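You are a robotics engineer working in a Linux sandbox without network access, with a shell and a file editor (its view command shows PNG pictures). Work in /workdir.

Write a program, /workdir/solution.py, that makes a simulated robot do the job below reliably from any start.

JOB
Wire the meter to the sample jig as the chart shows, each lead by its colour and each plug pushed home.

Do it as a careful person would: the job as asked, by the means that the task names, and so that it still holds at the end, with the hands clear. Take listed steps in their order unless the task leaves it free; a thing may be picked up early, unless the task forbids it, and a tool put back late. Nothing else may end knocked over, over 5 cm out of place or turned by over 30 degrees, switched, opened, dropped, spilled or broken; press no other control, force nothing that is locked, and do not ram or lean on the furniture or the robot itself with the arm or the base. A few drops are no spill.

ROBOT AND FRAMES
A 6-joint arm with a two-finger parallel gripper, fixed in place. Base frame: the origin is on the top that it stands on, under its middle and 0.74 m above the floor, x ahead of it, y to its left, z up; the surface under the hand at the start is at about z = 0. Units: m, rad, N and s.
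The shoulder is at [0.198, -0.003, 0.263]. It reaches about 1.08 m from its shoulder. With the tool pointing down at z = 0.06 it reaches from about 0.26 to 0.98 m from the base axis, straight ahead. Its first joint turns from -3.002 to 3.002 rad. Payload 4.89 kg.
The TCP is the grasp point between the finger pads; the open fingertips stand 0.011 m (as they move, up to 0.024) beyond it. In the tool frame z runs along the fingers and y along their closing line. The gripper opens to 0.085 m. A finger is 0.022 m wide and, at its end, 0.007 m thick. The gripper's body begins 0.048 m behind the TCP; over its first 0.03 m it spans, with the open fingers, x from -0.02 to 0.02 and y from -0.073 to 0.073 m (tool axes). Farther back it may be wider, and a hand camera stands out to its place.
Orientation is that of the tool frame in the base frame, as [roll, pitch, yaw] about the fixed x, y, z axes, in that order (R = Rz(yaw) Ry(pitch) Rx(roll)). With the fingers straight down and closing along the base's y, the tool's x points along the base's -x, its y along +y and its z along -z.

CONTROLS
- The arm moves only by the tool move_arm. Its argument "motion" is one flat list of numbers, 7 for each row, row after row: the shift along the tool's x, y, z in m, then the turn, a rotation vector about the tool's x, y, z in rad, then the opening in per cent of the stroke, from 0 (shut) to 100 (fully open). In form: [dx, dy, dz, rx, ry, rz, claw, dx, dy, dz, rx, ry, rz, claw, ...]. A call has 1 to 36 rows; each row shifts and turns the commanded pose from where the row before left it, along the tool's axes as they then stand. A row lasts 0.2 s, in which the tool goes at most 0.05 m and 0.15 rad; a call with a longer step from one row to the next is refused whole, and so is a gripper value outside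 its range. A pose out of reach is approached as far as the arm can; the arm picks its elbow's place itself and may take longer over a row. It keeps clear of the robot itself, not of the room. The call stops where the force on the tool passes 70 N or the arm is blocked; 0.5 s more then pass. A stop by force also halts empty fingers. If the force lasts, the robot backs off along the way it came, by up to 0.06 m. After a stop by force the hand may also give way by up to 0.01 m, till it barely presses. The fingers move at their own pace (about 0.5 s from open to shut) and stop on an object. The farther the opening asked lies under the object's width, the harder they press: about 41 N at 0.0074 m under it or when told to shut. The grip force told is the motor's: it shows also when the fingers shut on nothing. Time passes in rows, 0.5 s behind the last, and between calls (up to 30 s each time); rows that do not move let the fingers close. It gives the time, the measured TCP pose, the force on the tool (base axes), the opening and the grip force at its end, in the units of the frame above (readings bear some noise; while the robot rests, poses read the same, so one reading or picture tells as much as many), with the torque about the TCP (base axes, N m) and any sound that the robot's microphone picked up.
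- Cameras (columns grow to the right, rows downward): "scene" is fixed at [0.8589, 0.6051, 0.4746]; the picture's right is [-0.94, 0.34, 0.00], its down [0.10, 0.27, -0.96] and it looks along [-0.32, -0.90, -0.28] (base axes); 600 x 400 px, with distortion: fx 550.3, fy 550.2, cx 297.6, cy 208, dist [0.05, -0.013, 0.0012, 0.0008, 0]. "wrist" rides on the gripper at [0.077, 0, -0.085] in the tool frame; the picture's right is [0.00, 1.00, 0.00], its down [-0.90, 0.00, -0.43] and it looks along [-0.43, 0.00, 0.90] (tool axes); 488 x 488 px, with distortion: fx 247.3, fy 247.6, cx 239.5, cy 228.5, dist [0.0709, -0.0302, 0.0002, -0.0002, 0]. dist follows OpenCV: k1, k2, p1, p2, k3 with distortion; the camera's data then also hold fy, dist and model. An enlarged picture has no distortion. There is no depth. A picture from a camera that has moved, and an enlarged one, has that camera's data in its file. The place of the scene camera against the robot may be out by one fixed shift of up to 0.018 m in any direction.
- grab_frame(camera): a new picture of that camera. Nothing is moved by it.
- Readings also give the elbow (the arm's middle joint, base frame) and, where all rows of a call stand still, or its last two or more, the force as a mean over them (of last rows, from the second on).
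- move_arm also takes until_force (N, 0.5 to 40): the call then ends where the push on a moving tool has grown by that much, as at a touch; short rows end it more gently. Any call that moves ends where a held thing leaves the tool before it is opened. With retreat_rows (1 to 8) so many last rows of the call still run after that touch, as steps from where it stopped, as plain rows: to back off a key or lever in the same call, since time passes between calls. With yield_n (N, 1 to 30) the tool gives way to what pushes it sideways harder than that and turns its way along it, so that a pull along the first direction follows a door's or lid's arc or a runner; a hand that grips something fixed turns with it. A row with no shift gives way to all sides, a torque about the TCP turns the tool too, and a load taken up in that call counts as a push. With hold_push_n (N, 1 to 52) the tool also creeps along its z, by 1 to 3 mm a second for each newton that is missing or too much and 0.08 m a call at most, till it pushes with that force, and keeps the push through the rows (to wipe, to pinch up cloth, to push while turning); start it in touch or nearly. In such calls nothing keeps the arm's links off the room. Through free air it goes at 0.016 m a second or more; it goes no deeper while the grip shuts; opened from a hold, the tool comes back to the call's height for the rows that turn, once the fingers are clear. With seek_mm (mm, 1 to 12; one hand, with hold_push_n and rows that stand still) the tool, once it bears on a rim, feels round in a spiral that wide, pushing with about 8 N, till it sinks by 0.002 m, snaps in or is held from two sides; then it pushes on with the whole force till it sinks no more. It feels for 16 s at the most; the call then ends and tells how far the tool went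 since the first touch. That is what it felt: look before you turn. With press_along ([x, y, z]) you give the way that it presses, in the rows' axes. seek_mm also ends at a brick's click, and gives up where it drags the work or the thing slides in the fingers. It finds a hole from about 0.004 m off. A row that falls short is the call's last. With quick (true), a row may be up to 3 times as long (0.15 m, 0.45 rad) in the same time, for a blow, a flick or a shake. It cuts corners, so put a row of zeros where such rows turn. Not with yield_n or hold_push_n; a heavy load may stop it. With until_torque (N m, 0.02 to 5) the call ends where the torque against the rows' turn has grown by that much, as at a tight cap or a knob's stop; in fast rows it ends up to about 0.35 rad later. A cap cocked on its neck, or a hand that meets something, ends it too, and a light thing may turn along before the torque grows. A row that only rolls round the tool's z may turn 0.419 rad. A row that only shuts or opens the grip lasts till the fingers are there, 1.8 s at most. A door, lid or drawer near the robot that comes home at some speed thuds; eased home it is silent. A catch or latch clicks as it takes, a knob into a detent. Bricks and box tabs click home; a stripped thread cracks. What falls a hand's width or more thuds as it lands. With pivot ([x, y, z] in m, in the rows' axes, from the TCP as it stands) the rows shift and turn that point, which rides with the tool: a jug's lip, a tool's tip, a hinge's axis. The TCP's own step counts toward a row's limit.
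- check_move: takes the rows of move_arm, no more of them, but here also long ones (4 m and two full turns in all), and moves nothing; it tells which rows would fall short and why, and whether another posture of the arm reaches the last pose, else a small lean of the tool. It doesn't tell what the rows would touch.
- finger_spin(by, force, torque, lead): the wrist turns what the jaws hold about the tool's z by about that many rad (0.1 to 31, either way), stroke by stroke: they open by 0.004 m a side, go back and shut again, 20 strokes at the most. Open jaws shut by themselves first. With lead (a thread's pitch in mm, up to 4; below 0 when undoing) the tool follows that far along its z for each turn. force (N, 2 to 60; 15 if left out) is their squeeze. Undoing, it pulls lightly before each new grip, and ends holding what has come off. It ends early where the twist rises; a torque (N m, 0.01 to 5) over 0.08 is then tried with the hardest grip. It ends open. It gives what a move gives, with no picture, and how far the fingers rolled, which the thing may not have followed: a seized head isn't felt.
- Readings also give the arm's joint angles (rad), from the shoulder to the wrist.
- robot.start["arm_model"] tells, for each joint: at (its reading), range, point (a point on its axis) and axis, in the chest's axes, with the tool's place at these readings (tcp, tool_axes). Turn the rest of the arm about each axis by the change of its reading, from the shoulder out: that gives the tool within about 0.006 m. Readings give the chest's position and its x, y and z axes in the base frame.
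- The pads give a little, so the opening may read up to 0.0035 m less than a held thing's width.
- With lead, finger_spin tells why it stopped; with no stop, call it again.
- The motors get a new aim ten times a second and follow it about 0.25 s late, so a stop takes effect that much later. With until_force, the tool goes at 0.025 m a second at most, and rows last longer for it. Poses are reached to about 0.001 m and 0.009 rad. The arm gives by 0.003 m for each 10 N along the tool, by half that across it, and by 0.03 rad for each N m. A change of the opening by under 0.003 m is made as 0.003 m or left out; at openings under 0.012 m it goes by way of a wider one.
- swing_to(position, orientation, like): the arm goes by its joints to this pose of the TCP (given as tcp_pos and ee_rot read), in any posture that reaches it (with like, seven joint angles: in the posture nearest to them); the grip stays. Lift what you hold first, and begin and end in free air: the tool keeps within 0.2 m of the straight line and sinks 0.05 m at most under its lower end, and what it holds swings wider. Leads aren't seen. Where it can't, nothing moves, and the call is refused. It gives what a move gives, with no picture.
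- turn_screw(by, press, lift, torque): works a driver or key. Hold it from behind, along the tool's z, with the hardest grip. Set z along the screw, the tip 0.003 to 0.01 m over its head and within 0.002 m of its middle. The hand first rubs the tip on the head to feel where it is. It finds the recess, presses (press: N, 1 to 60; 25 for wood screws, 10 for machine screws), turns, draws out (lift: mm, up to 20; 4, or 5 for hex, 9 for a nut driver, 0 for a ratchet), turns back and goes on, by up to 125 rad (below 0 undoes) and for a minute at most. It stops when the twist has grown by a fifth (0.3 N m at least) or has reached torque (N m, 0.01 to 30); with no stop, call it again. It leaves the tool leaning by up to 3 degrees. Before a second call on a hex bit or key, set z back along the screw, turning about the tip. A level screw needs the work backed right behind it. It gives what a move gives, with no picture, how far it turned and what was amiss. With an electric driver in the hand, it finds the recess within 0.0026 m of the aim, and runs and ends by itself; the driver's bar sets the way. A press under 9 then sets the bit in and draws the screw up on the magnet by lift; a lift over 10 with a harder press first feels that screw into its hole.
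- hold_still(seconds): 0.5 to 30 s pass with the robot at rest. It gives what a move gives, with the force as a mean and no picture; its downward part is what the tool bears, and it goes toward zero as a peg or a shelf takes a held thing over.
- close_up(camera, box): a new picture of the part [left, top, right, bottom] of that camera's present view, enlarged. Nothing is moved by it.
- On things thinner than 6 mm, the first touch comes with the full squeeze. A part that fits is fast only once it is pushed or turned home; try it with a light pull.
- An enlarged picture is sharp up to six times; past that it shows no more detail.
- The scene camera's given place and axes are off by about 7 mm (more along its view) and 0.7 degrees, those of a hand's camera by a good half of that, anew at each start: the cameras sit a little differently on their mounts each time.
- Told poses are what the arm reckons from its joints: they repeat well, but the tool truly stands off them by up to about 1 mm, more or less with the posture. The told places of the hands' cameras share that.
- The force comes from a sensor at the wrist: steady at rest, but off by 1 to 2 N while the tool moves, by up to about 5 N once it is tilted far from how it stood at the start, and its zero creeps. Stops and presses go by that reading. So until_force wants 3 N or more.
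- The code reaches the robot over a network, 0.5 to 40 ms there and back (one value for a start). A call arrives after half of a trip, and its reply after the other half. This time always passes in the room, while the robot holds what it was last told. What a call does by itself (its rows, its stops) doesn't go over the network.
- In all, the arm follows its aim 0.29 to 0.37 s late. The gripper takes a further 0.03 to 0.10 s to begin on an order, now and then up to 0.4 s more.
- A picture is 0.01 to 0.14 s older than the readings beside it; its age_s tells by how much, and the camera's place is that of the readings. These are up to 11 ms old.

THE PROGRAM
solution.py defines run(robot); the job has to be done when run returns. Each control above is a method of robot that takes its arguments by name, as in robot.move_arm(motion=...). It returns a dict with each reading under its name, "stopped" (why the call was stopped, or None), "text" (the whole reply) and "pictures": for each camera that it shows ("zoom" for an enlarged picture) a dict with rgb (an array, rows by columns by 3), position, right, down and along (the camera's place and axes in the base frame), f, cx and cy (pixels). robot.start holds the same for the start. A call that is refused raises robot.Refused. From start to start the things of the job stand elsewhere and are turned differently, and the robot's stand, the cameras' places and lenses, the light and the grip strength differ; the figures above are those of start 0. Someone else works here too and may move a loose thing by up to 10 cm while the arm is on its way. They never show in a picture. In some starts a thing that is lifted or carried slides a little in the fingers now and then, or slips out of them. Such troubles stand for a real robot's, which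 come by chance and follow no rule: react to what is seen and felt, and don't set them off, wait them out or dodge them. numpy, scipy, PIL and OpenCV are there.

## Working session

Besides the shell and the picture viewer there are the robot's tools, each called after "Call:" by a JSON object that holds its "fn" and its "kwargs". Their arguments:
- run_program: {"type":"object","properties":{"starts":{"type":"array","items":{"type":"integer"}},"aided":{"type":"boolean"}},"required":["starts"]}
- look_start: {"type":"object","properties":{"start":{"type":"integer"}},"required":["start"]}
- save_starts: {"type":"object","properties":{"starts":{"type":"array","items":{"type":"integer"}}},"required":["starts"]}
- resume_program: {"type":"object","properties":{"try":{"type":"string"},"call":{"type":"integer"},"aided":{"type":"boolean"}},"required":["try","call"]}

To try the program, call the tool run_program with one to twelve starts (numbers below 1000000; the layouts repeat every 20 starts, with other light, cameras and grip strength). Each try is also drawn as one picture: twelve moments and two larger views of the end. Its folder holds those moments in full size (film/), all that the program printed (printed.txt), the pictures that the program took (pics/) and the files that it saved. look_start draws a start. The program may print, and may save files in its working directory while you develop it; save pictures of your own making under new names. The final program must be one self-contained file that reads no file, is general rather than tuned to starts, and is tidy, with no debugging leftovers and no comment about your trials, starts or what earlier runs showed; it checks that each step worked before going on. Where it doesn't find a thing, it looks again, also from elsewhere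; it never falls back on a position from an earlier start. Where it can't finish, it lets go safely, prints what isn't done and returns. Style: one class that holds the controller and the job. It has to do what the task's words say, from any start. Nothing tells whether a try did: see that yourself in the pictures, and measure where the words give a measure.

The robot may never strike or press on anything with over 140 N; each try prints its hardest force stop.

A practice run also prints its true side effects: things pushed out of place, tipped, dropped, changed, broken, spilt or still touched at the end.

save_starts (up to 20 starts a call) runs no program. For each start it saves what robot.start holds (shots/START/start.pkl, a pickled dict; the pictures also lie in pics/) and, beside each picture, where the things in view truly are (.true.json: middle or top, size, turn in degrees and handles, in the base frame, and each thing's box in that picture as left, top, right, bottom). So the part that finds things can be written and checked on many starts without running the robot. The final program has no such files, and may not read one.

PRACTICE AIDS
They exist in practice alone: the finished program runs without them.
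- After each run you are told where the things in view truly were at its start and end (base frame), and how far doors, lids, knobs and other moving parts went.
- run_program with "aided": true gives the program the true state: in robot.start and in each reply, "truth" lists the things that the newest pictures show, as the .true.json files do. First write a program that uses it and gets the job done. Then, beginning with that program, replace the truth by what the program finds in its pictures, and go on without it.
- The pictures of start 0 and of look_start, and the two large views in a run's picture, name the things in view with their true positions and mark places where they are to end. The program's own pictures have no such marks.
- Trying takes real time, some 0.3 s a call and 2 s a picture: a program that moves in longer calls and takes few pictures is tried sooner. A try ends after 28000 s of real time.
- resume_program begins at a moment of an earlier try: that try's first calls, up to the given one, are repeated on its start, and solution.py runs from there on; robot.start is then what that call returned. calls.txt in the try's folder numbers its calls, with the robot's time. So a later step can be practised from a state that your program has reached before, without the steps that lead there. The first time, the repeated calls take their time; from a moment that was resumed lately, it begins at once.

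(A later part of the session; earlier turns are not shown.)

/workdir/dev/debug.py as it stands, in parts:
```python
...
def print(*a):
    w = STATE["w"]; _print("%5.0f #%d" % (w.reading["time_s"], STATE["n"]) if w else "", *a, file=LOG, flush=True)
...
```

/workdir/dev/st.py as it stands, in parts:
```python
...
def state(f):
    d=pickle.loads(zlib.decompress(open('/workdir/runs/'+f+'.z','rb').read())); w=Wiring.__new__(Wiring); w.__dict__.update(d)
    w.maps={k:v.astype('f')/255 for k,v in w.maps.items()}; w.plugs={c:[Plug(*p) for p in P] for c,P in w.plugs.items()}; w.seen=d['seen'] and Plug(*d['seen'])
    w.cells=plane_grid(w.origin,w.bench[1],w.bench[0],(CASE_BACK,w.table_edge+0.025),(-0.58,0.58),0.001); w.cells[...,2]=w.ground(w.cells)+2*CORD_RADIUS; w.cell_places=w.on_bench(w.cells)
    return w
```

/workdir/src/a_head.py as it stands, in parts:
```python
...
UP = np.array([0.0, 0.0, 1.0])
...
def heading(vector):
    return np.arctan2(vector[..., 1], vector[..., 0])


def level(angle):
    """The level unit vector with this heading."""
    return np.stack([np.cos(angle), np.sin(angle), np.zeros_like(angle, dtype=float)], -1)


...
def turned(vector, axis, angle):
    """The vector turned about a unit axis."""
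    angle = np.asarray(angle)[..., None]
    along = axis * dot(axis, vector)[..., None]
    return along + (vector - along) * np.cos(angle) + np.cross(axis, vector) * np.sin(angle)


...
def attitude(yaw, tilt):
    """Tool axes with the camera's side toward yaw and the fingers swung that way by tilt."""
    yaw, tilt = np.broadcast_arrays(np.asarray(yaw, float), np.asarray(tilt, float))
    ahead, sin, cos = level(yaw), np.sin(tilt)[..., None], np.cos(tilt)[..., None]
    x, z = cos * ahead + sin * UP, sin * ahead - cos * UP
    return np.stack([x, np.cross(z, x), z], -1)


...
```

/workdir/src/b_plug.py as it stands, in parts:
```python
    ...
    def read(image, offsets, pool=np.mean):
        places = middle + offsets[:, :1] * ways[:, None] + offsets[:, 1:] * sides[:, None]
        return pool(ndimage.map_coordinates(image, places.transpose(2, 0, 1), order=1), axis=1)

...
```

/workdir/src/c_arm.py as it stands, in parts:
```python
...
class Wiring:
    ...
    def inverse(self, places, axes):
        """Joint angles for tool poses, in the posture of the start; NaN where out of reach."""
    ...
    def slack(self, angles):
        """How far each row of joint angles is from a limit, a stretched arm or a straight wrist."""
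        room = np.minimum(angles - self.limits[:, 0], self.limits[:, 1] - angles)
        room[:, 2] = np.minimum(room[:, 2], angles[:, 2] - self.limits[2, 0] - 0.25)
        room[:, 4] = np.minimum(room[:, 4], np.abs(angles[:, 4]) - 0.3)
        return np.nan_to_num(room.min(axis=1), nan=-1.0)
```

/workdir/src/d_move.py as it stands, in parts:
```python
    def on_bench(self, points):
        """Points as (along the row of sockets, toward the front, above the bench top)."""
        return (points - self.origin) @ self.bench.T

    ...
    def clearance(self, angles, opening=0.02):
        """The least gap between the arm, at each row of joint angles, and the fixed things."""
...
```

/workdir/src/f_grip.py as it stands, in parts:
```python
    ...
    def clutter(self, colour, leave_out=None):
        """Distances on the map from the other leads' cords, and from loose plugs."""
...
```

```bash
cd /workdir && cat src/f_grip.py src/g_job.py
```

```text
    # ------------------------------------------------------------------ choosing a grip

    def clutter(self, colour, leave_out=None):
        """Distances on the map from the other leads' cords, and from loose plugs."""
        cords = np.any([self.maps[other] > 0.5 for other in COLOURS if other != colour], axis=0)
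        plugs = np.zeros(cords.shape, np.uint8)
        for plug in sum(self.plugs.values(), []):
            ends = [tuple(self.map_pixels(plug.face + reach * plug.axis).round().astype(int).tolist())
                    for reach in (PIN_LENGTH, 0, -0.005, 0.004 - BODY_LENGTH)]
            if leave_out is None or plug.colour != colour or norm(plug.face - leave_out.face) > 0.02:
                cv2.line(plugs, *ends[:2], 1, 4)
                cv2.line(plugs, *ends[2:], 1, 13)
        if leave_out is not None:
            ends = [self.map_pixels(leave_out.face + reach * leave_out.axis).round().astype(int).tolist()
                    for reach in (PIN_LENGTH, 0)]
            cords = cv2.line(cords.astype(np.uint8), *ends, 0, 8) > 0
        return [(0.001 * cv2.distanceTransform((~mask).astype(np.uint8), cv2.DIST_L2, 3))
                for mask in (cords, plugs > 0)]

    def best_grip(self, points, ways, radius, clutter, tilts, turns, costs=0.0, over_cords=False):
        """The best way to take a round thing at one of these points, where it runs along ways.

        The fingers reach down to the ground, or with over_cords just to the top of a cord on it.
        """
        points, ways = np.atleast_2d(points), np.atleast_2d(ways)
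        which, tilt, turn, roll = (grid.ravel() for grid in np.meshgrid(
            np.arange(len(points)), tilts, turns, [0, -0.09, 0.09, -0.18, 0.18]))
        point, ahead = points[which], level(heading(ways)[which] + turn)
        axes = turned(attitude(heading(-ahead), -tilt).transpose(0, 2, 1),
                      ahead[:, None], roll[:, None]).transpose(0, 2, 1)
        up = turned(UP, ahead, roll)
        skew = np.abs(np.tan(turn))
        opening = (2 * radius + 0.0065) * np.hypot(1, skew) + 0.016 * skew
        floor = np.maximum(self.ground(point) + (0.0045 if over_cords else 0.0007), point[:, 2] - 0.006)
        depth = point[:, 2] - floor - (opening / 2 + FINGER_THICKNESS) * np.abs(np.sin(roll))
        corner = np.stack([FINGER_HALF_WIDTH * np.sign(tilt), 0 * tilt, FINGER_END + 0 * tilt], 1)
        place = point - depth[:, None] * up - (axes @ corner[..., None])[..., 0]

        def room(distances, lengths):
            shares, lengths = (grid.ravel() for grid in np.meshgrid([-1, -0.7, -0.4, 0.4, 0.7, 1], lengths))
            across = np.cross(UP, ahead) * (opening[:, None] / 2 + FINGER_THICKNESS)
            marks = point[:, None] + shares[:, None] * across[:, None] + lengths[:, None] * ahead[:, None]
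            return read_pixels(distances, self.map_pixels(marks)).min(axis=1)

        upright = tilt == 0
        cord_room = np.where(upright, room(clutter[0], np.linspace(-0.011, 0.011, 7)),
                             room(clutter[0], np.linspace(-0.004, 0.009, 5)))
        plug_room = room(clutter[1], np.linspace(-0.011, 0.016, 8))
        cost = ((costs + np.zeros(len(points)))[which] + np.abs(tilt - tilts[0]) + 2 * skew + 3 * np.abs(roll)
                + 100 * np.maximum(0.004 - plug_room, 0) + 100 * np.maximum(0.004 - cord_room, 0))
        good = (plug_room > 0) & (over_cords | (cord_room > 0.0009))
        good &= depth > min(0.2 * radius, radius - 0.0018)
        for k in np.array_split(np.flatnonzero(good)[np.argsort(cost[good])], good.sum() // 60 + 1):
            for width in np.unique(opening[k].round(3)):
                same = k[opening[k].round(3) == width]
                good[same] = (self.workable(place[same], axes[same], 0.002, width)
                              & self.workable(place[same] + 0.05 * up[same], axes[same], 0.002, width))
            for best in k[good[k]]:
                return Grip(cost[best], place[best], axes[best], opening[best], up[best])
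        return None

    def plugging_grip(self, plug, clutter):
        """A slanted grip from behind, with which a plug can be pushed in."""
        return self.best_grip(plug.face - GRIP_DEPTH * plug.axis, plug.axis, BODY_RADIUS, clutter,
                              [0.61, 0.52], [0, -0.12, 0.12, -0.24, 0.24, -0.36, 0.36])

    def shifting_grip(self, plug, clutter):
        """A light grip from above, good enough to lay a plug elsewhere."""
        middle = plug.face - plug.axis * BODY_LENGTH / 2
        turns = np.add.outer([0, np.pi], [0, -0.25, 0.25, -0.5, 0.5]).ravel()
        grips = [self.best_grip(middle, plug.axis, BODY_RADIUS, clutter, [0], turns, cost, over)
                 for cost, over in ((0.0, False), (0.3, True))]
        return min((grip for grip in grips if grip), key=lambda grip: grip.cost, default=None)

    def cord_grip(self, plug, clutter):
        """A grip on a plug's cord, as near to the plug as there is room for the fingers."""
        share = self.maps[plug.colour]
        smooth = cv2.GaussianBlur(share, (0, 0), 2.5)
        down, right = np.gradient(smooth)
        slant = 0.5 * np.arctan2(*(cv2.GaussianBlur(term, (0, 0), 4) for term in (
            2 * down * right, right * right - down * down)))
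        ridge = ndimage.gaussian_laplace(share, 2.5)
        distance = norm(self.cells - plug.face)
        good = (share > 0.6) & (smooth < 0.85) & (ridge < 0.9 * ndimage.minimum_filter(ridge, 5))
        good &= (distance > 0.055) & (distance < 0.3) & (ridge < -0.02)
        good &= self.cell_places[..., 1] < self.table_edge - 0.01
        points = (self.cells[good] - CORD_RADIUS * UP)[::4]
        if not len(points):
            return None
        ways = level(heading(self.bench[1]) - slant[good][::4])
        turns = np.add.outer([0, np.pi], [0, -0.4, 0.4]).ravel()
        return self.best_grip(points, ways, CORD_RADIUS + 0.0005, clutter, [0], turns, 8 * distance[good][::4])

    # ------------------------------------------------------------------ taking and laying down

    def take(self, grip, plug=None):
        """Shuts the fingers on what the grip is meant for; gives its width."""
        self.opening = grip.opening
        self.travel(grip.place + 0.04 * grip.up, grip.axes)
        self.rest()
        if plug and not self.shows(plug):
            raise Trouble(f"the {plug.colour} plug is no longer where it was")
        self.glide(grip.place - self.sag + 0.018 * grip.up, grip.axes, step=0.01)
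        if self.glide(grip.place - self.sag, grip.axes, step=0.002, until_force=6):
            self.glide(self.aim[0] + 0.0005 * grip.up)
        self.set_opening(0.0)
        return self.reading["gripper_width"]

    def shows(self, plug):
        """Whether a new picture has the plug's colour where its body should be."""
        picture = self.close_look(plug.face - plug.axis * BODY_LENGTH / 2, 0.03)
        inside = outline(plug.face, plug.axis, picture["position"], -0.002)
        return read_share(picture, picture["shares"][plug.colour], inside).mean() > 0.5

    def holds_plug(self):
        return abs(self.reading["gripper_width"] - 2 * BODY_RADIUS) < 0.0018

    def let_go(self, opening=0.022):
        """Opens the fingers and lifts them clear."""
        self.set_opening(opening)
        self.glide(self.raised(self.aim, self.aim[0][2] + 0.06)[0], step=0.015)

    def in_hand(self, plug):
        """A plug's pose in tool axes once the fingers have shut on it and lined it up."""
        place, axes = self.hand()
        held = (plug.face - GRIP_DEPTH * plug.axis - place) @ axes * [1, 0, 1]
        axis = unit(plug.axis @ axes * [1, 0, 1])
        return Plug(plug.colour, held + GRIP_DEPTH * axis, axis)

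    def free_place(self, plug, clutter):
        """A clear place on the bench near a plug where it can be taken for plugging in."""
        here = self.on_bench(plug.face)
        along, front, turn = (grid.ravel() for grid in np.meshgrid(
            np.clip(here[0], -0.3, 0.3) + np.arange(-0.12, 0.12, 0.008),
            np.arange(CASE_FRONT + 0.07, self.table_edge - 0.035, 0.005), [0, -0.3, 0.3]))
        outward = self.bench[0] * np.sign(dot(plug.axis, self.bench[0]) + 1e-9)
        faces, axes = self.spot(along, front, BODY_RADIUS), level(heading(outward) + turn)
        marks = faces[:, None] - np.linspace(-0.012, 0.04, 9)[:, None] * axes[:, None]
        room = read_pixels(np.minimum(*clutter), self.map_pixels(marks)) + 0.012 * (np.arange(9) < 3)
        shift = faces - plug.face
        cost = (norm(shift) + 0.5 * np.maximum(-shift @ plug.axis, 0) + 0.05 * np.abs(turn)
                + 15 * np.maximum(0.027 - room.min(axis=1), 0)
                + np.maximum(front - self.table_edge + 0.06, 0))
        hands = attitude(heading(-axes), -0.61)
        for best in np.argsort(cost)[:400:4]:
            if self.workable(faces[best] + 0.02 * UP, hands[best], 0.008)[0]:
                return Plug(plug.colour, faces[best], axes[best])
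        raise Trouble(f"there is no free place for the {plug.colour} plug")

    def lay_down(self, held, goal):
        """Lays the plug in the fingers on the bench, as near to a pose as the arm can."""
        tilt = np.arctan2(-held.axis[0], held.axis[2]) - np.pi / 2
        options = [attitude(heading(-goal.axis), np.clip(tilt, -0.7, 0.7))] if held.axis[0] < 0 else []
        options.append(attitude(heading(goal.axis * np.sign(held.axis[0])), 0.0))
        for axes in options:
            place = goal.face - axes @ held.face
            if self.workable(place + 0.02 * UP, axes, 0.0)[0]:
                self.travel(place + 0.04 * UP, axes)
                break
        else:
            place = np.r_[self.aim[0][:2], self.ground(self.aim[0]) + FINGER_END]
        self.glide(place + 0.002 * UP, step=0.004, until_force=5)
        self.let_go()

    def shift_plug(self, plug, grip, clutter):
        """Lays an awkwardly placed plug in the clear."""
        goal = self.free_place(plug, clutter)
        self.take(grip, plug)
        if not self.holds_plug():
            self.let_go(grip.opening)
            raise Trouble(f"the {plug.colour} plug wasn't caught")
        held = self.in_hand(plug)
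        self.glide(self.aim[0] + 0.035 * grip.up, step=0.01)
        self.lay_down(held, goal)

    def pull_cord(self, plug, grip):
        """Draws a plug that the fingers can't get at into the open by its cord."""
        if not 0.001 < self.take(grip) < 0.0065:
            self.let_go(grip.opening)
            raise Trouble(f"the {plug.colour} cord wasn't caught")
        start = self.on_bench(self.aim[0])
        toward = self.on_bench(plug.face) - start
        length = norm(toward[:2])
        middle = (CASE_FRONT + self.table_edge) / 2
        height = max(0.8 * length, 0.07 if self.ground(plug.face) > 0.02 else 0.03)
        top = self.spot(np.clip(start[0], -0.3, 0.3), middle, FINGER_END + height)
        self.glide(self.aim[0] + 0.02 * grip.up, step=0.01)
        self.glide(self.raised((self.aim[0], self.aim[1]), self.aim[0][2] + 0.04 * (self.aim[0][2] < 0.06))[0])
        self.glide(top, step=0.015)
        away = -np.sign(toward[0]) * 0.35 * length * self.bench[0]
        self.glide(top + away - (height - 0.004) * UP, step=0.012)
        self.let_go(0.016)

    # ------------------------------------------------------------------ plugging in

    def sight_held(self, held):
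        """The pose of the plug in the fingers as a picture shows it; None if that is unclear."""
        picture = self.close_look(self.aim[0] + self.aim[1] @ (held.face - held.axis * BODY_LENGTH / 2), 0.03)
        place, axes = self.hand()
        face, axis = place + axes @ held.face, axes @ held.axis
        normal = np.cross(axis, axes[:, 1])
        spread = np.zeros((5, 6))
        spread[:3, :3] = 0.001 * axes[:, 1], 0.002 * axis, 0.003 * normal
        spread[3:, 3:] = 0.06 * axes[:, 1], 0.01 * normal
        face, axis, match = fit_plug([picture], held.colour, face, axis, spread, sides=False)
        return Plug(held.colour, (face - place) @ axes, axis @ axes) if match > 0.3 else None

    def upright_pose(self, held, socket):
        """Tool axes that hold the plug upright with room to push it into a socket."""
        tilt = np.arctan2(-held.axis[0], held.axis[2])
        if held.face[0] * held.axis[0] + held.face[2] * held.axis[2] < 0 or not 0.7 < tilt < 1.25:
            return None
        for turn in (0, 0.15, -0.15, 0.3, -0.3, 0.45, -0.45, 0.6, -0.6, 0.8, -0.8):
            axes = attitude(heading(-self.bench[1]) + turn, tilt)
            home = self.sockets[socket] - axes @ held.face
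            back = -level(heading(axes[:, 2]))
            places = home + np.array([0.002 * UP, 0.04 * UP + 0.04 * back])
            if self.workable(places, [axes] * 2, 0.001, 0.02).all():
                return axes
        return None

    def plug_in(self, plug, grip, socket):
        """Takes a plug from the bench and pushes it home."""
        self.take(grip, plug)
        if not self.holds_plug():
            self.let_go(grip.opening)
            raise Trouble(f"the {plug.colour} plug wasn't caught")
        held = self.in_hand(plug)
        self.glide(self.aim[0] + 0.05 * grip.up, step=0.015)
        along = self.on_bench(self.sockets[socket])[0]
        for _ in range(3):
            self.travel(self.spot(along, 0.15, 0.11), attitude(heading(-self.bench[1]), 0.3))
            self.rest()
            if not self.holds_plug():
                raise Trouble(f"the {plug.colour} plug slipped out")
            held = self.sight_held(held) or held
            axes = self.upright_pose(held, socket)
            if axes is None:
                break
            if self.push_in(held, socket, axes):
                self.seated.add(socket)
                return
        side = 1 if socket >= 5 else -1
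        guess = Plug(plug.colour, self.spot(along, 0.15), side * self.bench[0])
        self.lay_down(held, self.free_place(guess, self.clutter(plug.colour)))
        raise Trouble(f"the {plug.colour} plug didn't go in")

    def push_in(self, held, socket, axes):
        """Sets the held plug's pin into a socket, pushes it home and lets go; tells whether it did."""
        def pose(height, offset=0.0):
            return (self.sockets[socket] + offset + height * UP - self.sag
                    - axes @ (held.face + PIN_LENGTH * held.axis))

        def depth():
            place, frame = self.hand()
            return self.sockets[socket][2] - (place + frame @ (held.face + PIN_LENGTH * held.axis))[2]

        back = -level(heading(axes[:, 2]))
        self.travel(pose(0.025, 0.04 * back), axes)
        self.glide(pose(0.008, 0.025 * back), axes, step=0.01)
        self.glide(pose(0.006), axes, step=0.008)
        self.rest()
        if not self.holds_plug():
            raise Trouble(f"the {held.colour} plug slipped out")
        seen = self.sight_held(held)
        if seen and held.colour != "black":
            held = seen
        self.heard = ""
        self.glide(pose(0.003), axes)
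        self.glide(pose(-0.02), axes, step=0.0015, until_force=10)
        print("enter", round(depth() * 1000, 1), self.reading["wrist_force"], "snap" in self.heard)
        if depth() < 0.005:
            self.glide(self.aim[0] + 0.03 * UP, step=0.005)
            return False
        if "snap" not in self.heard:
            self.press_home(socket, axes, PIN_LENGTH - depth())
        self.set_opening(0.021)
        self.glide(self.aim[0] + 0.02 * UP + 0.04 * back, step=0.012)
        return True

    def press_home(self, socket, axes, standing):
        """Presses on the shoulder of a plug that stands this high in its socket."""
        corner = axes @ [-FINGER_HALF_WIDTH, 0, FINGER_END]
        home = self.sockets[socket] + BODY_LENGTH * UP - corner - self.sag
        self.set_opening(0.019)
        self.glide(home + (standing + 0.005) * UP, axes, step=0.008)
        self.set_opening(0.0)
        width = self.reading["gripper_width"]
        for force in (28, 40):
            self.glide(home - 0.016 * UP, axes, step=0.002, until_force=force)
            print("press", force, width, self.reading["gripper_width"], round((self.measured()[0] - home)[2] * 1000, 1), self.reading["wrist_force"], "snap" in self.heard)
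            if "snap" in self.heard:
                break

    # ------------------------------------------------------------------ the job

    def next_plug(self):
        """The plug to deal with now and its socket; None if no loose plug is in sight."""
        options = []
        for colour, plugs in self.plugs.items():
            sockets = sorted(self.open_sockets(colour), key=lambda k: self.on_bench(self.sockets[k])[0])
            if not plugs:
                continue
            if len(plugs) < len(sockets):
                sockets = [min(sockets, key=lambda k: norm(self.sockets[k] - plugs[0].face))]
            lead_cost = 4 * self.covered(colour) + 2 * self.setbacks[colour]
            lead_cost += 10 * (len(self.open_sockets(colour)) - len(plugs))
            lead_cost -= 30 * (len(self.open_sockets(colour)) == 1)
            grips = [self.plugging_grip(plug, self.clutter(colour, plug)) for plug in plugs]
            lead_cost += sum(grip.cost if grip else 3 for grip in grips)
            for k, (plug, socket) in enumerate(zip(plugs, sockets)):
                cost, ready = lead_cost + (1 if grips[k] is None else 0), True
                if len(plugs) == 2:
                    other = plugs[1 - k].face - self.sockets[socket]
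                    drawn = self.on_bench(self.sockets[socket] + other * min(1, LEAD_SPAN / norm(other)))
                    cornered = abs(drawn[0]) < 0.33 and drawn[1] < CASE_FRONT + 0.045
                    cost += 10 * max(norm(other) - LEAD_SPAN, 0) + 5 * cornered
                    ready = not cornered
                options.append((cost, plug, socket) if ready else (cost, plugs[1 - k], None))
        return min(options, key=lambda option: option[0])[1:] if options else None

    def deal_with(self, plug, socket):
        """Plugs a plug in if it lies well for that and has a socket, else brings it into the clear."""
        seen = self.measure(plug)
        if seen is None:
            raise Trouble(f"the {plug.colour} plug wasn't seen from near")
        clutter = self.clutter(seen.colour, seen)
        grip = None if socket is None else self.plugging_grip(seen, clutter)
        if grip:
            return self.plug_in(seen, grip, socket)
        grip = self.shifting_grip(seen, clutter)
        if grip:
            return self.shift_plug(seen, grip, clutter)
        grip = self.cord_grip(seen, clutter)
        if grip:
            return self.pull_cord(seen, grip)
        raise Trouble(f"the {plug.colour} plug can't be got at")

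    def wire(self):
        self.find_instruments()
        self.calibrate()
        self.read_chart()
        self.study_bench()
        for _ in range(24):
            if len(self.seated) == 10:
                break
            self.survey()
            choice = self.next_plug()
            if choice is None:
                break
            try:
                self.deal_with(*choice)
            except Trouble as trouble:
                print(trouble)
                self.setbacks[choice[0].colour] += 1
                self.let_go()
        self.survey()


def run(robot):
    Wiring(robot).wire()
```

```bash
cd /workdir && cat dev/debug.py dev/st.py dev/lib.py dev/ed.py dev/mo.py; ls runs; ls runs/011_start9 | head -50
```

```text
import pickle, time, traceback
np.set_printoptions(precision=4, suppress=True, linewidth=250)
LOG = open("log.txt", "w"); _print = print; STATE = dict(n=0, w=None)
def print(*a):
    w = STATE["w"]; _print("%5.0f #%d" % (w.reading["time_s"], STATE["n"]) if w else "", *a, file=LOG, flush=True)
def _f(w, x):
    if isinstance(x, Plug):
        if norm(x.face) < 0.08: return "held(%s f=%s tilt=%.1f)" % (x.colour, np.round(x.face * 1000, 1), np.degrees(np.arctan2(-x.axis[0], x.axis[2])))
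        a = w.bench @ x.axis
        return "%s(%s h%d p%d)" % (x.colour, np.round(w.on_bench(x.face) * 1000).astype(int), np.degrees(heading(a)), np.degrees(np.arcsin(a[2])))
    if isinstance(x, Grip): return "grip(c%.2f %s o%.1f)" % (x.cost, np.round(w.on_bench(x.place) * 1000).astype(int), x.opening * 1000)
    if isinstance(x, tuple): return "(" + ", ".join(_f(w, y) for y in x) + ")"
    if isinstance(x, list): return "[..]"
    if isinstance(x, np.ndarray): return "arr"
    return str(x)
def _wrap(name, pre=False):
    f = getattr(Wiring, name)
    def g(w, *a, **k):
        if pre: print(">", name, _f(w, a))
        r = f(w, *a, **k)
        if not pre: print(name, _f(w, r), "m%.2f" % STATE.get("m", 0) if name in ("measure", "sight_held") else "")
        return r
    setattr(Wiring, name, g)
for n in ("next_plug", "measure", "take", "in_hand", "sight_held", "free_place"): _wrap(n)
for n in ("plug_in", "shift_plug", "pull_cord", "lay_down"): _wrap(n, True)
_fit = fit_plug
def fit_plug(pictures, colour, face, axis, spread, sides=True):
    r = _fit(pictures, colour, face, axis, spread, sides); STATE["m"] = r[2]
    ims = []
    for p in pictures:
        im = p["rgb"].copy()
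        for q in project(p, outline(r[0], r[1], p["position"], 0, sides)): cv2.circle(im, tuple(np.round(q).astype(int).tolist()), 2, (255, 0, 255), -1)
        ims.append(im)
    cv2.imwrite("fit_%03d.jpg" % STATE["n"], np.hstack(ims)[..., ::-1])
    if len(spread) < 6: pickle.dump(([{k: v for k, v in p.items() if k != "shares"} for p in pictures], colour, face, axis, spread, STATE["w"].white, STATE["w"].hand(), STATE.get("truth")), open("fit_%03d.pkl" % STATE["n"], "wb"))
    return r
_survey = Wiring.survey
class Enough(BaseException): pass
def survey(w, *a, **k):
    if w.reading["time_s"] > LIMIT or sum(w.setbacks.values()) > SETBACKS: raise Enough()
    _survey(w, *a, **k)
    pal = dict(red=(255, 0, 0), yellow=(255, 255, 0), blue=(60, 90, 255), green=(0, 255, 0), black=(255, 255, 255))
    im = np.clip(sum(w.maps[c][..., None] * np.array(pal[c]) for c in COLOURS) + 40 * np.isinf(w.seen_from)[..., None] + 25 * (w.cells[..., 2:] > 0.03), 0, 255).astype("uint8")
    for p in sum(w.plugs.values(), []):
        cv2.arrowedLine(im, *[tuple(w.map_pixels(p.face + d * p.axis).round().astype(int).tolist()) for d in (-0.03, 0.02)], (255, 0, 255), 1)
    cv2.imwrite("map_%03d.png" % STATE["n"], im[..., ::-1])
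    print("survey", {c[:3]: (len(p), int(w.covered(c))) for c, p in w.plugs.items() if w.open_sockets(c)})
Wiring.survey = survey
import zlib
_measure = Wiring.measure
def measure(w, plug):
    r = _measure(w, plug)
    d = {k: v for k, v in w.__dict__.items() if k not in ("robot", "cells", "cell_places", "seen_from", "maps", "reading")}
    d["maps"] = {k: (v * 255).astype("uint8") for k, v in w.maps.items()}; d["reading"] = {k: v for k, v in w.reading.items() if k != "pictures"}
    d["plugs"] = {c: [tuple(p) for p in P] for c, P in w.plugs.items()}; d["seen"] = r and tuple(r)
    open("state_%03d.z" % STATE["n"], "wb").write(zlib.compress(pickle.dumps(d), 1))
    return r
Wiring.measure = measure
class Spy:
    def __init__(s, r): s.r = r; s.start = r.start; s.Refused = r.Refused
    def __getattr__(s, n):
        f = getattr(s.r, n)
        def g(**k):
            r = f(**k); STATE["n"] += 1
            if "truth" in r: STATE["truth"] = r["truth"]
            odd = [x for x in r["text"].split("\n") if x.startswith("heard") and "snap" not in x or "reach" in x or (x.startswith("stopped") and "as was asked" not in x)]
            if odd: print("!!", [x[:150] for x in odd])
            return r
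        return g
def run(robot):
    w = STATE["w"] = Wiring(Spy(robot)); t0 = time.time()
    try: w.wire()
    except Enough: print("ENOUGH")
    except Exception: print(traceback.format_exc()); _print(traceback.format_exc()[-400:])
    print("end", w.sockets[[2, 7]].ravel(), w.table_edge); _print("seated", len(w.seated), "real %d" % (time.time() - t0), w.setbacks)
LIMIT = 900; SETBACKS = 6
import pickle,glob,zlib,sys,time
exec(''.join(open(f).read() for f in sorted(glob.glob('/workdir/src/[a-z]_*.py'))))
exec(open('/workdir/dev/lib.py').read().split('\n',2)[2])
def state(f):
    d=pickle.loads(zlib.decompress(open('/workdir/runs/'+f+'.z','rb').read())); w=Wiring.__new__(Wiring); w.__dict__.update(d)
    w.maps={k:v.astype('f')/255 for k,v in w.maps.items()}; w.plugs={c:[Plug(*p) for p in P] for c,P in w.plugs.items()}; w.seen=d['seen'] and Plug(*d['seen'])
    w.cells=plane_grid(w.origin,w.bench[1],w.bench[0],(CASE_BACK,w.table_edge+0.025),(-0.58,0.58),0.001); w.cells[...,2]=w.ground(w.cells)+2*CORD_RADIUS; w.cell_places=w.on_bench(w.cells)
    return w
import pickle,glob,types,sys,os,time
for _f in sorted(glob.glob('/workdir/src/[ab]*.py')): exec(open(_f).read())
np.set_printoptions(precision=4,suppress=True,linewidth=200)
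def mont(ims,n,out,labels=None):
    h=max(i.shape[0] for i in ims); w=max(i.shape[1] for i in ims); L=[]
    for k,i in enumerate(ims):
        c=np.zeros((h,w,3),np.uint8); c[:i.shape[0],:i.shape[1]]=i[...,::-1] if i.ndim==3 else i[...,None]
        if labels: cv2.putText(c,str(labels[k]),(4,16),0,0.55,(255,0,255),2)
        L.append(c)
    while len(L)%n: L.append(np.zeros((h,w,3),np.uint8))
    cv2.imwrite(out,np.vstack([np.hstack(L[k:k+n]) for k in range(0,len(L),n)]))
def load(s):
    f=sorted(glob.glob('/workdir/runs/00[678]_start%d/data.pkl'%s))[-1]
    return pickle.load(open(f,'rb'))
def calibrated(s):
    D=load(s); cal,S=pickle.load(open('/workdir/dev/cal.pkl','rb'))[s][0]
    f=lambda p,pose: remounted(p,pose[1],cal)
    D['S']=S; u=unit(S[9]-S[0]); D['bench']=np.array([u,np.cross(u,UP),UP]); D['origin']=S.mean(0)*[1,1,0]
    for k in ('cal','map'): D[k]=[(c[0],f(c[1],c[0]),f(c[2],c[0])) for c in D[k]]
    D['plug']=[(t,[f(p,pose) for pose,p in L]) for t,L in D['plug']]
    return D
def whiteof(D):
    o,B=D['origin'],D['bench']; pic=D['map'][1][1]
    G=plane_grid(o,B[1],B[0],(0.07,0.22),(-0.3,0.3),0.002)
    return np.median(read_pixels(pic['rgb'],project(pic,G)).reshape(-1,3),0)
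def true_plug(T,t):
    L=[x for x in T if x['name']==t['name'].split()[0]+' lead'][0]
    c=np.array(t['centre']); K=np.array(L['corners']); k=K[norm(K-c).argmin()]
    a=unit(c-k) if t['tilt']>30 else -UP
    return c+0.012*a,a
def draw(pic,face,axis,im=None):
    im=pic['rgb'].copy() if im is None else im
    for p in project(pic,outline(face,axis,pic['position'],0)): cv2.circle(im,tuple(np.round(p*16).astype(int)),20,(255,0,255),-1,cv2.LINE_AA,4)
    p=project(pic,face+axis*PIN_LENGTH); cv2.circle(im,tuple(np.round(p*16).astype(int)),30,(0,255,255),-1,cv2.LINE_AA,4)
    return im
def crop(pic,im,X,r=0.04,size=200):
    p=project(pic,X); h=r*pic['f']/np.dot(X-pic['position'],pic['along']); k=size/2/h
    return cv2.warpAffine(im,np.array([[k,0,size/2-k*p[0]],[0,k,size/2-k*p[1]]]),(size,size),flags=cv2.INTER_AREA)
def sub(p,pairs):
    p='/workdir/'+p; s=open(p).read()
    for a,b in pairs:
        if isinstance(a,tuple):
            i=s.index(a[0]); j=s.index(a[1],i) if a[1] else len(s); s=s[:i]+b+s[j:]
        else:
            assert a in s,(p,a); s=s.replace(a,b)
    open(p,'w').write(s)
import sys,cv2,numpy as np
out,n=sys.argv[1],int(sys.argv[2]); fs=sys.argv[3:]
ims=[cv2.imread(f) for f in fs]
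h=max(i.shape[0] for i in ims); w=max(i.shape[1] for i in ims)
L=[]
for f,i in zip(fs,ims):
    c=np.zeros((h,w,3),np.uint8); c[:i.shape[0],:i.shape[1]]=i
    cv2.putText(c,f.split('/')[-1][:-4],(4,16),0,0.5,(255,0,255),1); L.append(c)
while len(L)%n: L.append(np.zeros((h,w,3),np.uint8))
cv2.imwrite(out,np.vstack([np.hstack(L[k:k+n]) for k in range(0,len(L),n)]))
002_start0
003_start15
004_start15
005_start0
006_start0
006_start19
007_start1
007_start2
007_start3
007_start4
007_start5
007_start6
007_start7
007_start8
007_start9
008_start10
008_start11
008_start12
008_start13
008_start14
008_start15
008_start16
008_start17
008_start18
009_start14
009_start15
010_start13
010_start17
010_start5
010_start9
011_start13
011_start17
011_start5
011_start9
calls.txt
film
film.png
fit_040.jpg
fit_050.jpg
fit_050.pkl
fit_055.jpg
fit_055.pkl
fit_078.jpg
fit_088.jpg
fit_088.pkl
fit_093.jpg
fit_093.pkl
fit_116.jpg
fit_126.jpg
fit_126.pkl
fit_131.jpg
fit_131.pkl
fit_154.jpg
fit_164.jpg
fit_164.pkl
fit_169.jpg
fit_169.pkl
log.txt
map_034.png
map_072.png
map_110.png
map_148.png
pics
printed.txt
solution.py
state_040.z
state_078.z
state_116.z
state_154.z
```

```bash
cd /workdir && for s in 9 17 5 13; do echo == $s; cat runs/011_start$s/log.txt | cut -c1-200; done
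```

```text
== 9
   45 #34 survey {'red': (2, 0), 'yel': (2, 0), 'blu': (2, 0), 'bla': (2, 0), 'gre': (2, 0)}
   45 #34 next_plug (yellow([291 197   6] h0 p0), 6) 
   54 #40 measure yellow([293 198   5] h1 p3) m0.78
   54 #40 > plug_in (yellow([293 198   5] h1 p3), grip(c0.00 [265 197  27] o19.5), 6)
   64 #46 take 0.0127 
   64 #46 in_hand held(yellow f=[-10.4   0.   33.6] tilt=58.2) 
   70 #50 sight_held held(yellow f=[-10.6   0.1  33. ] tilt=58.5) m0.43
   76 #55 sight_held held(yellow f=[-10.6   0.3  33.1] tilt=58.1) m0.58
   80 #57 enter 11.7 [0.9, -1.9, 0.7] False
   85 #61 press 28 0.0065 0.0065 5.0 [0.1, -0.9, 1.2] True
   98 #72 survey {'red': (2, 0), 'yel': (1, 0), 'blu': (2, 1), 'bla': (2, 1), 'gre': (2, 1)}
   98 #72 next_plug (yellow([-272  211    6] h165 p0), 1) 
  105 #78 measure yellow([-271  211    4] h165 p-1) m0.83
  105 #78 > plug_in (yellow([-271  211    4] h165 p-1), grip(c0.29 [-244  204   27] o19.5), 1)
  116 #84 take 0.0127 
  116 #84 in_hand held(yellow f=[-9.1  0.  34.6] tilt=53.0) 
  121 #88 sight_held held(yellow f=[-10.4   0.9  34.7] tilt=54.1) m0.82
  127 #93 sight_held held(yellow f=[-10.3   0.8  34.5] tilt=54.9) m0.82
  131 #95 enter 11.3 [0.7, -1.4, -0.5] False
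  137 #99 press 28 0.0065 0.0065 4.7 [1.4, -1.9, 3.8] True
  150 #110 survey {'red': (2, 0), 'blu': (2, 0), 'bla': (2, 0), 'gre': (2, 0)}
  150 #110 next_plug (blue([-347  137    6] h-180 p0), 2) 
  158 #116 measure blue([-345  137    4] h-179 p-2) m0.82
  158 #116 > plug_in (blue([-345  137    4] h-179 p-2), grip(c0.00 [-316  137   27] o19.5), 2)
  169 #122 take 0.0127 
  169 #122 in_hand held(blue f=[-10.    0.   34.8] tilt=52.2) 
  175 #126 sight_held held(blue f=[-10.9   0.5  34.2] tilt=53.9) m0.77
  180 #131 sight_held held(blue f=[-11.    0.9  34.1] tilt=54.5) m0.88
  185 #133 enter 13.4 [0.6, -1.9, -1.0] False
  191 #137 press 28 0.006 0.0052 1.8 [2.8, -1.2, 0.9] True
  204 #148 survey {'red': (2, 0), 'blu': (1, 0), 'bla': (2, 1), 'gre': (2, 1)}
  204 #148 next_plug (blue([229 137   6] h-4 p0), 8) 
  210 #154 measure blue([229 138   5] h-2 p2) m0.81
  210 #154 > plug_in (blue([229 138   5] h-2 p2), grip(c0.00 [200 139  27] o19.5), 8)
  220 #160 take 0.0127 
  220 #160 in_hand held(blue f=[-10.2   0.   32.8] tilt=57.8) 
  226 #164 sight_held held(blue f=[-10.    0.6  33.5] tilt=55.2) m0.73
  232 #169 sight_held held(blue f=[-10.2   0.7  33.4] tilt=55.3) m0.83
  236 #171 enter 11.0 [0.9, -1.3, -1.3] False
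  242 #175 press 28 0.0068 0.0068 4.0 [0.5, -2.4, 0.9] True
  244 #177 ENOUGH
  244 #177 end [ 0.3302 -0.6491  0.0484  0.3303 -0.3492  0.0484] 0.27
== 17
   43 #34 survey {'red': (2, 0), 'yel': (2, 0), 'blu': (2, 0), 'bla': (2, 0), 'gre': (2, 0)}
   43 #34 next_plug (yellow([355 175   6] h0 p0), 6) 
   53 #40 measure yellow([354 176   6] h1 p3) m0.81
   53 #40 > plug_in (yellow([354 176   6] h1 p3), grip(c0.00 [326 175  27] o19.5), 6)
   64 #46 take 0.0128 
   64 #46 in_hand held(yellow f=[-11.   -0.   34.4] tilt=58.3) 
   70 #50 sight_held held(yellow f=[-10.9   0.2  34.4] tilt=58.8) m0.46
   76 #55 sight_held held(yellow f=[-10.9   0.2  34.4] tilt=58.7) m0.46
   80 #57 enter 10.5 [-3.6, -1.8, -0.8] False
   85 #61 press 28 0.0067 0.0067 4.2 [-4.1, -1.7, 1.0] True
  100 #72 survey {'red': (2, 0), 'yel': (1, 0), 'blu': (2, 1), 'bla': (2, 1), 'gre': (2, 1)}
  100 #72 next_plug (yellow([-225  174    6] h-180 p0), 1) 
  107 #78 measure yellow([-226  173    3] h-177 p-3) m0.83
  107 #78 > plug_in (yellow([-226  173    3] h-177 p-3), grip(c0.00 [-198  174   27] o19.5), 1)
  118 #84 take 0.0128 
  118 #84 in_hand held(yellow f=[-9.1  0.  36.4] tilt=51.8) 
  124 #88 sight_held held(yellow f=[-11.1   0.8  34.3] tilt=53.3) m0.85
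  129 #93 sight_held held(yellow f=[-11.1   0.9  34.2] tilt=53.9) m0.84
  133 #95 enter 10.0 [-3.1, -1.6, -0.1] False
  139 #99 press 28 0.0064 0.0064 4.5 [-0.8, -2.8, -0.6] True
  152 #110 survey {'red': (2, 0), 'blu': (2, 0), 'bla': (2, 0), 'gre': (2, 0)}
  152 #110 next_plug (blue([-393  124    6] h-175 p0), 2) 
  162 #116 measure blue([-391  125    5] h-176 p-1) m0.82
  162 #116 > plug_in (blue([-391  125    5] h-176 p-1), grip(c0.30 [-363  126   27] o19.5), 2)
  172 #122 take 0.0128 
  172 #122 in_hand held(blue f=[-9.8  0.  35. ] tilt=53.4) 
  178 #126 sight_held held(blue f=[-10.4   0.6  34.9] tilt=54.1) m0.74
  184 #131 sight_held held(blue f=[-10.    0.9  34.5] tilt=53.9) m0.73
  188 #133 enter 10.0 [-2.3, -2.6, -0.7] False
  194 #137 press 28 0.0064 0.0064 5.3 [-1.4, -2.8, -0.1] True
  206 #148 survey {'red': (2, 0), 'blu': (1, 0), 'bla': (2, 1), 'gre': (2, 1)}
  206 #148 next_plug (blue([200 148   6] h4 p0), 8) 
  214 #154 measure blue([200 148   5] h5 p0) m0.82
  214 #154 > plug_in (blue([200 148   5] h5 p0), grip(c0.00 [172 146  27] o19.5), 8)
  224 #160 take 0.0128 
  224 #160 in_hand held(blue f=[-10.3   0.   34.4] tilt=55.6) 
  230 #164 sight_held held(blue f=[-10.    0.8  34.7] tilt=54.9) m0.80
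  236 #169 sight_held held(blue f=[-10.    0.8  34.8] tilt=54.8) m0.86
  240 #171 enter 11.0 [-2.7, -1.9, -0.5] False
  245 #175 press 28 0.0067 0.0067 2.5 [0.1, -3.7, -0.3] True
  248 #177 ENOUGH
  248 #177 end [ 0.3805 -0.4989  0.0486  0.3804 -0.1991  0.0486] 0.268
== 5
   48 #34 survey {'red': (2, 0), 'yel': (2, 1), 'blu': (2, 0), 'bla': (2, 0), 'gre': (2, 0)}
   48 #34 next_plug (black([-253  105    6] h-180 p0), 3) 
   55 #40 measure black([-253  106    4] h-179 p0) m0.52
   55 #40 > plug_in (black([-253  106    4] h-179 p0), grip(c0.00 [-224  106   27] o19.5), 3)
   67 #46 take 0.0129 
   67 #46 in_hand held(black f=[-10.5  -0.   33.8] tilt=56.1) 
   73 #50 sight_held held(black f=[-10.3   0.1  32.6] tilt=56.3) m0.49
   79 #55 sight_held held(black f=[-10.3   0.1  32.5] tilt=56.3) m0.47
   83 #57 enter 9.1 [1.3, 0.5, 2.9] False
   89 #61 press 28 0.0063 0.0063 10.1 [3.5, -0.3, 2.0] False
   92 #62 press 40 0.0063 0.0075 1.5 [1.7, 0.1, 6.0] True
  106 #73 survey {'red': (2, 0), 'yel': (2, 1), 'blu': (2, 0), 'bla': (1, 0), 'gre': (2, 1)}
  106 #73 next_plug (black([308 118   6] h0 p0), 9) 
  113 #79 measure black([308 119   6] h0 p4) m0.51
  113 #79 > plug_in (black([308 119   6] h0 p4), grip(c0.06 [280 119  27] o19.5), 9)
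  124 #85 take 0.0129 
  124 #85 in_hand held(black f=[-11.3   0.   32.4] tilt=59.9) 
  130 #89 sight_held None m0.29
  136 #94 sight_held held(black f=[-10.7  -0.   32.8] tilt=60.0) m0.35
  139 #96 enter 0.9 [2.6, 0.3, 2.0] False
  145 #100 sight_held held(black f=[-10.6   0.1  32.7] tilt=59.6) m0.46
  151 #105 sight_held held(black f=[-10.4   0.1  32.4] tilt=57.9) m0.45
  155 #107 enter 9.1 [1.9, -0.6, 2.3] False
  161 #111 press 28 0.0069 0.0069 4.5 [2.4, 0.5, 1.5] True
  174 #122 survey {'red': (2, 0), 'yel': (2, 1), 'blu': (2, 0), 'gre': (2, 0)}
  174 #122 next_plug (red([-375  144    6] h-180 p0), 0) 
  178 #125 measure red([-372  144    6] h178 p0) m0.84
  178 #125 > plug_in (red([-372  144    6] h178 p0), grip(c0.54 [-344  143   27] o21.6), 0)
  189 #131 take 0.0132 
  189 #131 in_hand held(red f=[-11.   0.  33.] tilt=55.0) 
  195 #135 sight_held held(red f=[-11.    0.1  34.3] tilt=54.5) m0.74
  201 #140 sight_held held(red f=[-11.1   0.   34.3] tilt=54.6) m0.80
  205 #142 enter 9.6 [1.8, -0.6, 2.1] False
  212 #146 press 28 0.0063 0.0069 1.4 [4.5, 0.2, 2.3] True
  215 #148 ENOUGH
  215 #148 end [ 0.3803 -0.6005  0.0485  0.3804 -0.3006  0.0485] 0.267
== 13
   47 #34 survey {'red': (2, 0), 'yel': (2, 0), 'blu': (2, 0), 'bla': (2, 0), 'gre': (2, 0)}
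   47 #34 next_plug (black([-388   83    6] h-180 p0), 3) 
   54 #40 measure black([-386   83    4] h-178 p-2) m0.42
   54 #40 > plug_in (black([-386   83    4] h-178 p-2), grip(c0.00 [-358   84   27] o19.5), 3)
   66 #46 take 0.0127 
   66 #46 in_hand held(black f=[-10.    0.   35.2] tilt=52.9) 
   73 #50 sight_held held(black f=[-10.4   0.   34.5] tilt=52.8) m0.63
   79 #55 sight_held held(black f=[-10.4  -0.3  34.6] tilt=52.9) m0.34
   83 #57 enter 10.5 [-1.0, -2.7, -4.5] False
   89 #61 press 28 0.006 0.0064 5.1 [-4.1, -1.9, -1.3] True
  103 #72 survey {'red': (2, 0), 'yel': (2, 0), 'blu': (2, 0), 'bla': (1, 0), 'gre': (2, 1)}
  103 #72 next_plug (black([134  86   6] h0 p0), 9) 
  111 #78 measure black([135  87   6] h-1 p4) m0.49
  111 #78 the black plug can't be got at
  124 #89 survey {'red': (2, 0), 'yel': (2, 0), 'blu': (2, 0), 'bla': (1, 0), 'gre': (2, 1)}
  124 #89 next_plug (black([133  87   6] h0 p0), 9) 
  133 #95 measure black([134  86   4] h-3 p-1) m0.45
  133 #95 the black plug can't be got at
  135 #97 ENOUGH
  135 #97 end [ 0.2789 -0.5501  0.0477  0.279  -0.2503  0.0477] 0.269
```

```bash
cd /workdir && ls runs/011_start13 runs/011_start13/film; head -60 runs/011_start9/calls.txt | cut -c1-160; df -h /workdir | tail -1; du -sh runs
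```

```text
runs/011_start13:
calls.txt
film
film.png
fit_040.jpg
fit_050.jpg
fit_050.pkl
fit_055.jpg
fit_055.pkl
fit_078.jpg
fit_095.jpg
log.txt
map_034.png
map_072.png
map_089.png
pics
printed.txt
solution.py
state_040.z
state_078.z
state_095.z

runs/011_start13/film:
00_0s.png
01_12s.png
02_27s.png
03_39s.png
04_51s.png
05_66s.png
06_72s.png
07_83s.png
08_95s.png
09_108s.png
10_119s.png
11_135s.png
1 1.4 s move_arm
2 4.5 s move_arm
3 5.3 s move_arm
4 5.3 s grab_frame
5 7.9 s move_arm
6 8.7 s move_arm
7 8.7 s grab_frame
8 12.1 s move_arm
9 12.9 s move_arm
10 12.9 s grab_frame
11 17.1 s move_arm
12 17.9 s move_arm
13 17.9 s grab_frame
14 20.6 s move_arm
15 21.4 s move_arm
16 21.4 s grab_frame
17 25.9 s move_arm
18 26.7 s move_arm
19 26.7 s grab_frame
20 30.1 s move_arm
21 30.9 s move_arm
22 30.9 s grab_frame
23 33.7 s move_arm
24 34.5 s move_arm
25 34.5 s grab_frame
26 37.4 s move_arm
27 38.2 s move_arm
28 38.2 s close_up
29 40.9 s move_arm
30 41.7 s move_arm
31 41.7 s close_up
32 44.1 s move_arm
33 44.9 s move_arm
34 44.9 s close_up
35 50.0 s move_arm
36 50.8 s move_arm
37 50.8 s close_up
38 52.9 s move_arm
39 53.7 s move_arm
40 53.7 s close_up
41 58.1 s move_arm
42 58.9 s move_arm
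43 58.9 s close_up
44 60.2 s move_arm
45 62.8 s move_arm
46 63.8 s move_arm
47 65.2 s move_arm
48 69.0 s move_arm
49 69.8 s move_arm
50 69.8 s close_up
51 72.1 s move_arm
52 73.3 s move_arm
53 74.7 s move_arm
54 75.5 s move_arm
55 75.5 s close_up
56 76.4 s move_arm
57 79.7 s move_arm
58 80.7 s move_arm
59 82.1 s move_arm
60 83.1 s move_arm
/dev/vda        252G  2.7G   79G   4% /
1.3G	runs
```

View /workdir/runs/011_start13/map_089.png

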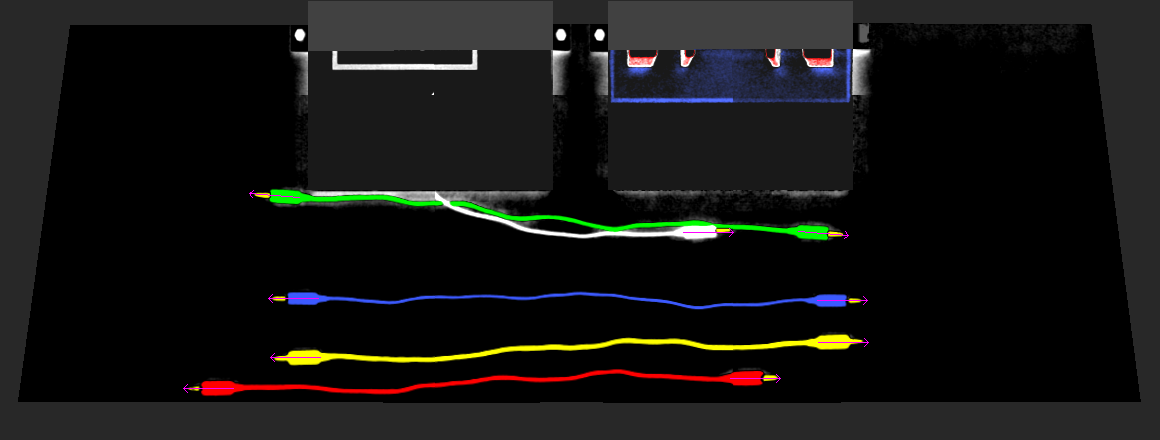

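View /workdir/runs/011_start13/fit_095.jpg

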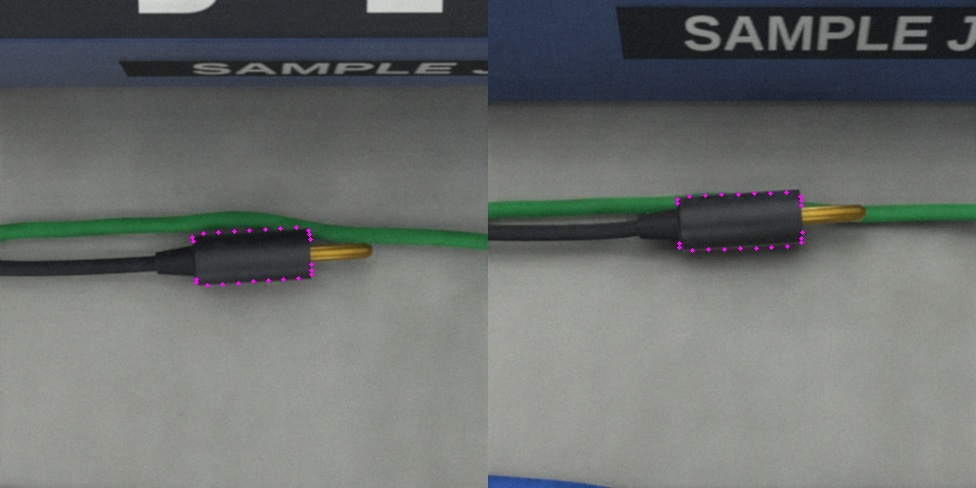

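View /workdir/runs/011_start9/film.png

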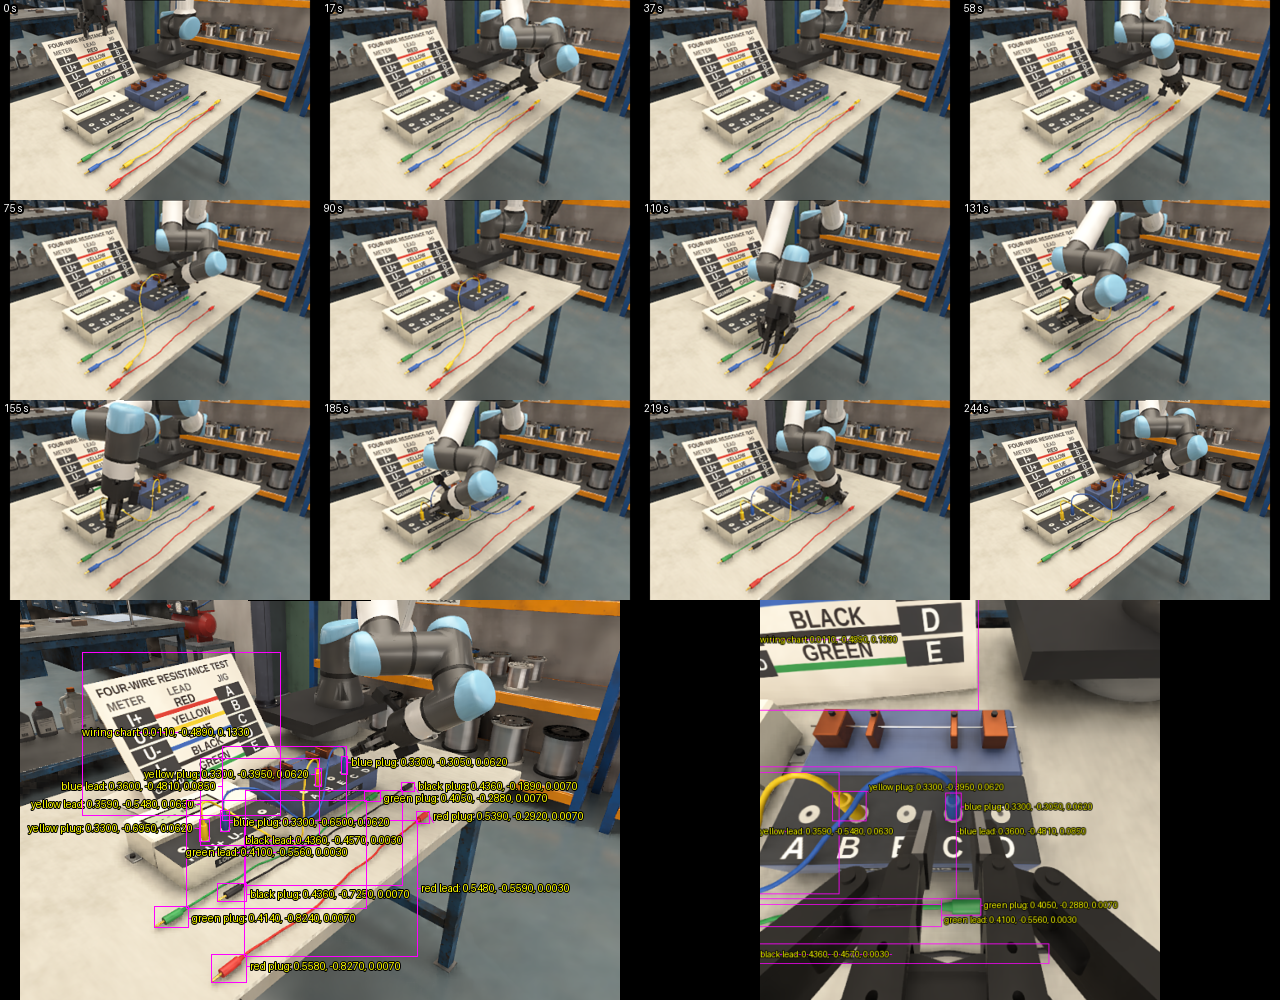

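```bash
cd /workdir && cat > dev/t10.py <<'E'
exec(open('dev/st.py').read())
w=state('011_start13/state_095'); p=w.seen; print(w.on_bench(p.face))
cl=w.clutter(p.colour,p)
for f in (w.plugging_grip,w.shifting_grip,w.cord_grip):
    t=time.time(); print(f(p,cl),time.time()-t)
middle=p.face-p.axis*0.015
for yaw in (0,np.pi):
  for roll in (-0.18,-0.09,0,0.09,0.18):
    ahead=level(np.array(heading(p.axis)+yaw))
    ax=turned(attitude(heading(-ahead),0).T,ahead,np.full(3,roll)).T
    pl=middle*[1,1,0]+[0,0,0.0045+0.024]
    a=w.inverse(pl,ax); print(yaw,roll,w.slack(a),w.clearance(a),w.clearance(w.inverse(pl+0.05*UP,ax)))
E
python dev/t10.py
```

```text
[0.1343 0.0858 0.0043]
None 0.003622770309448242
None 0.002600431442260742
None 0.14159727096557617
0 -0.18 [0.2455] [-0.0045] [0.0206]
0 -0.09 [0.2966] [-0.001] [0.024]
0 0 [0.347] [0.0028] [0.0239]
0 0.09 [0.3973] [0.0067] [0.0241]
0 0.18 [0.448] [0.0106] [0.024]
3.141592653589793 -0.18 [0.5381] [0.0106] [0.024]
3.141592653589793 -0.09 [0.4929] [0.0067] [0.0241]
3.141592653589793 0 [0.4497] [0.0028] [0.0239]
3.141592653589793 0.09 [0.4087] [-0.001] [0.024]
3.141592653589793 0.18 [0.3703] [-0.0045] [0.0201]
```

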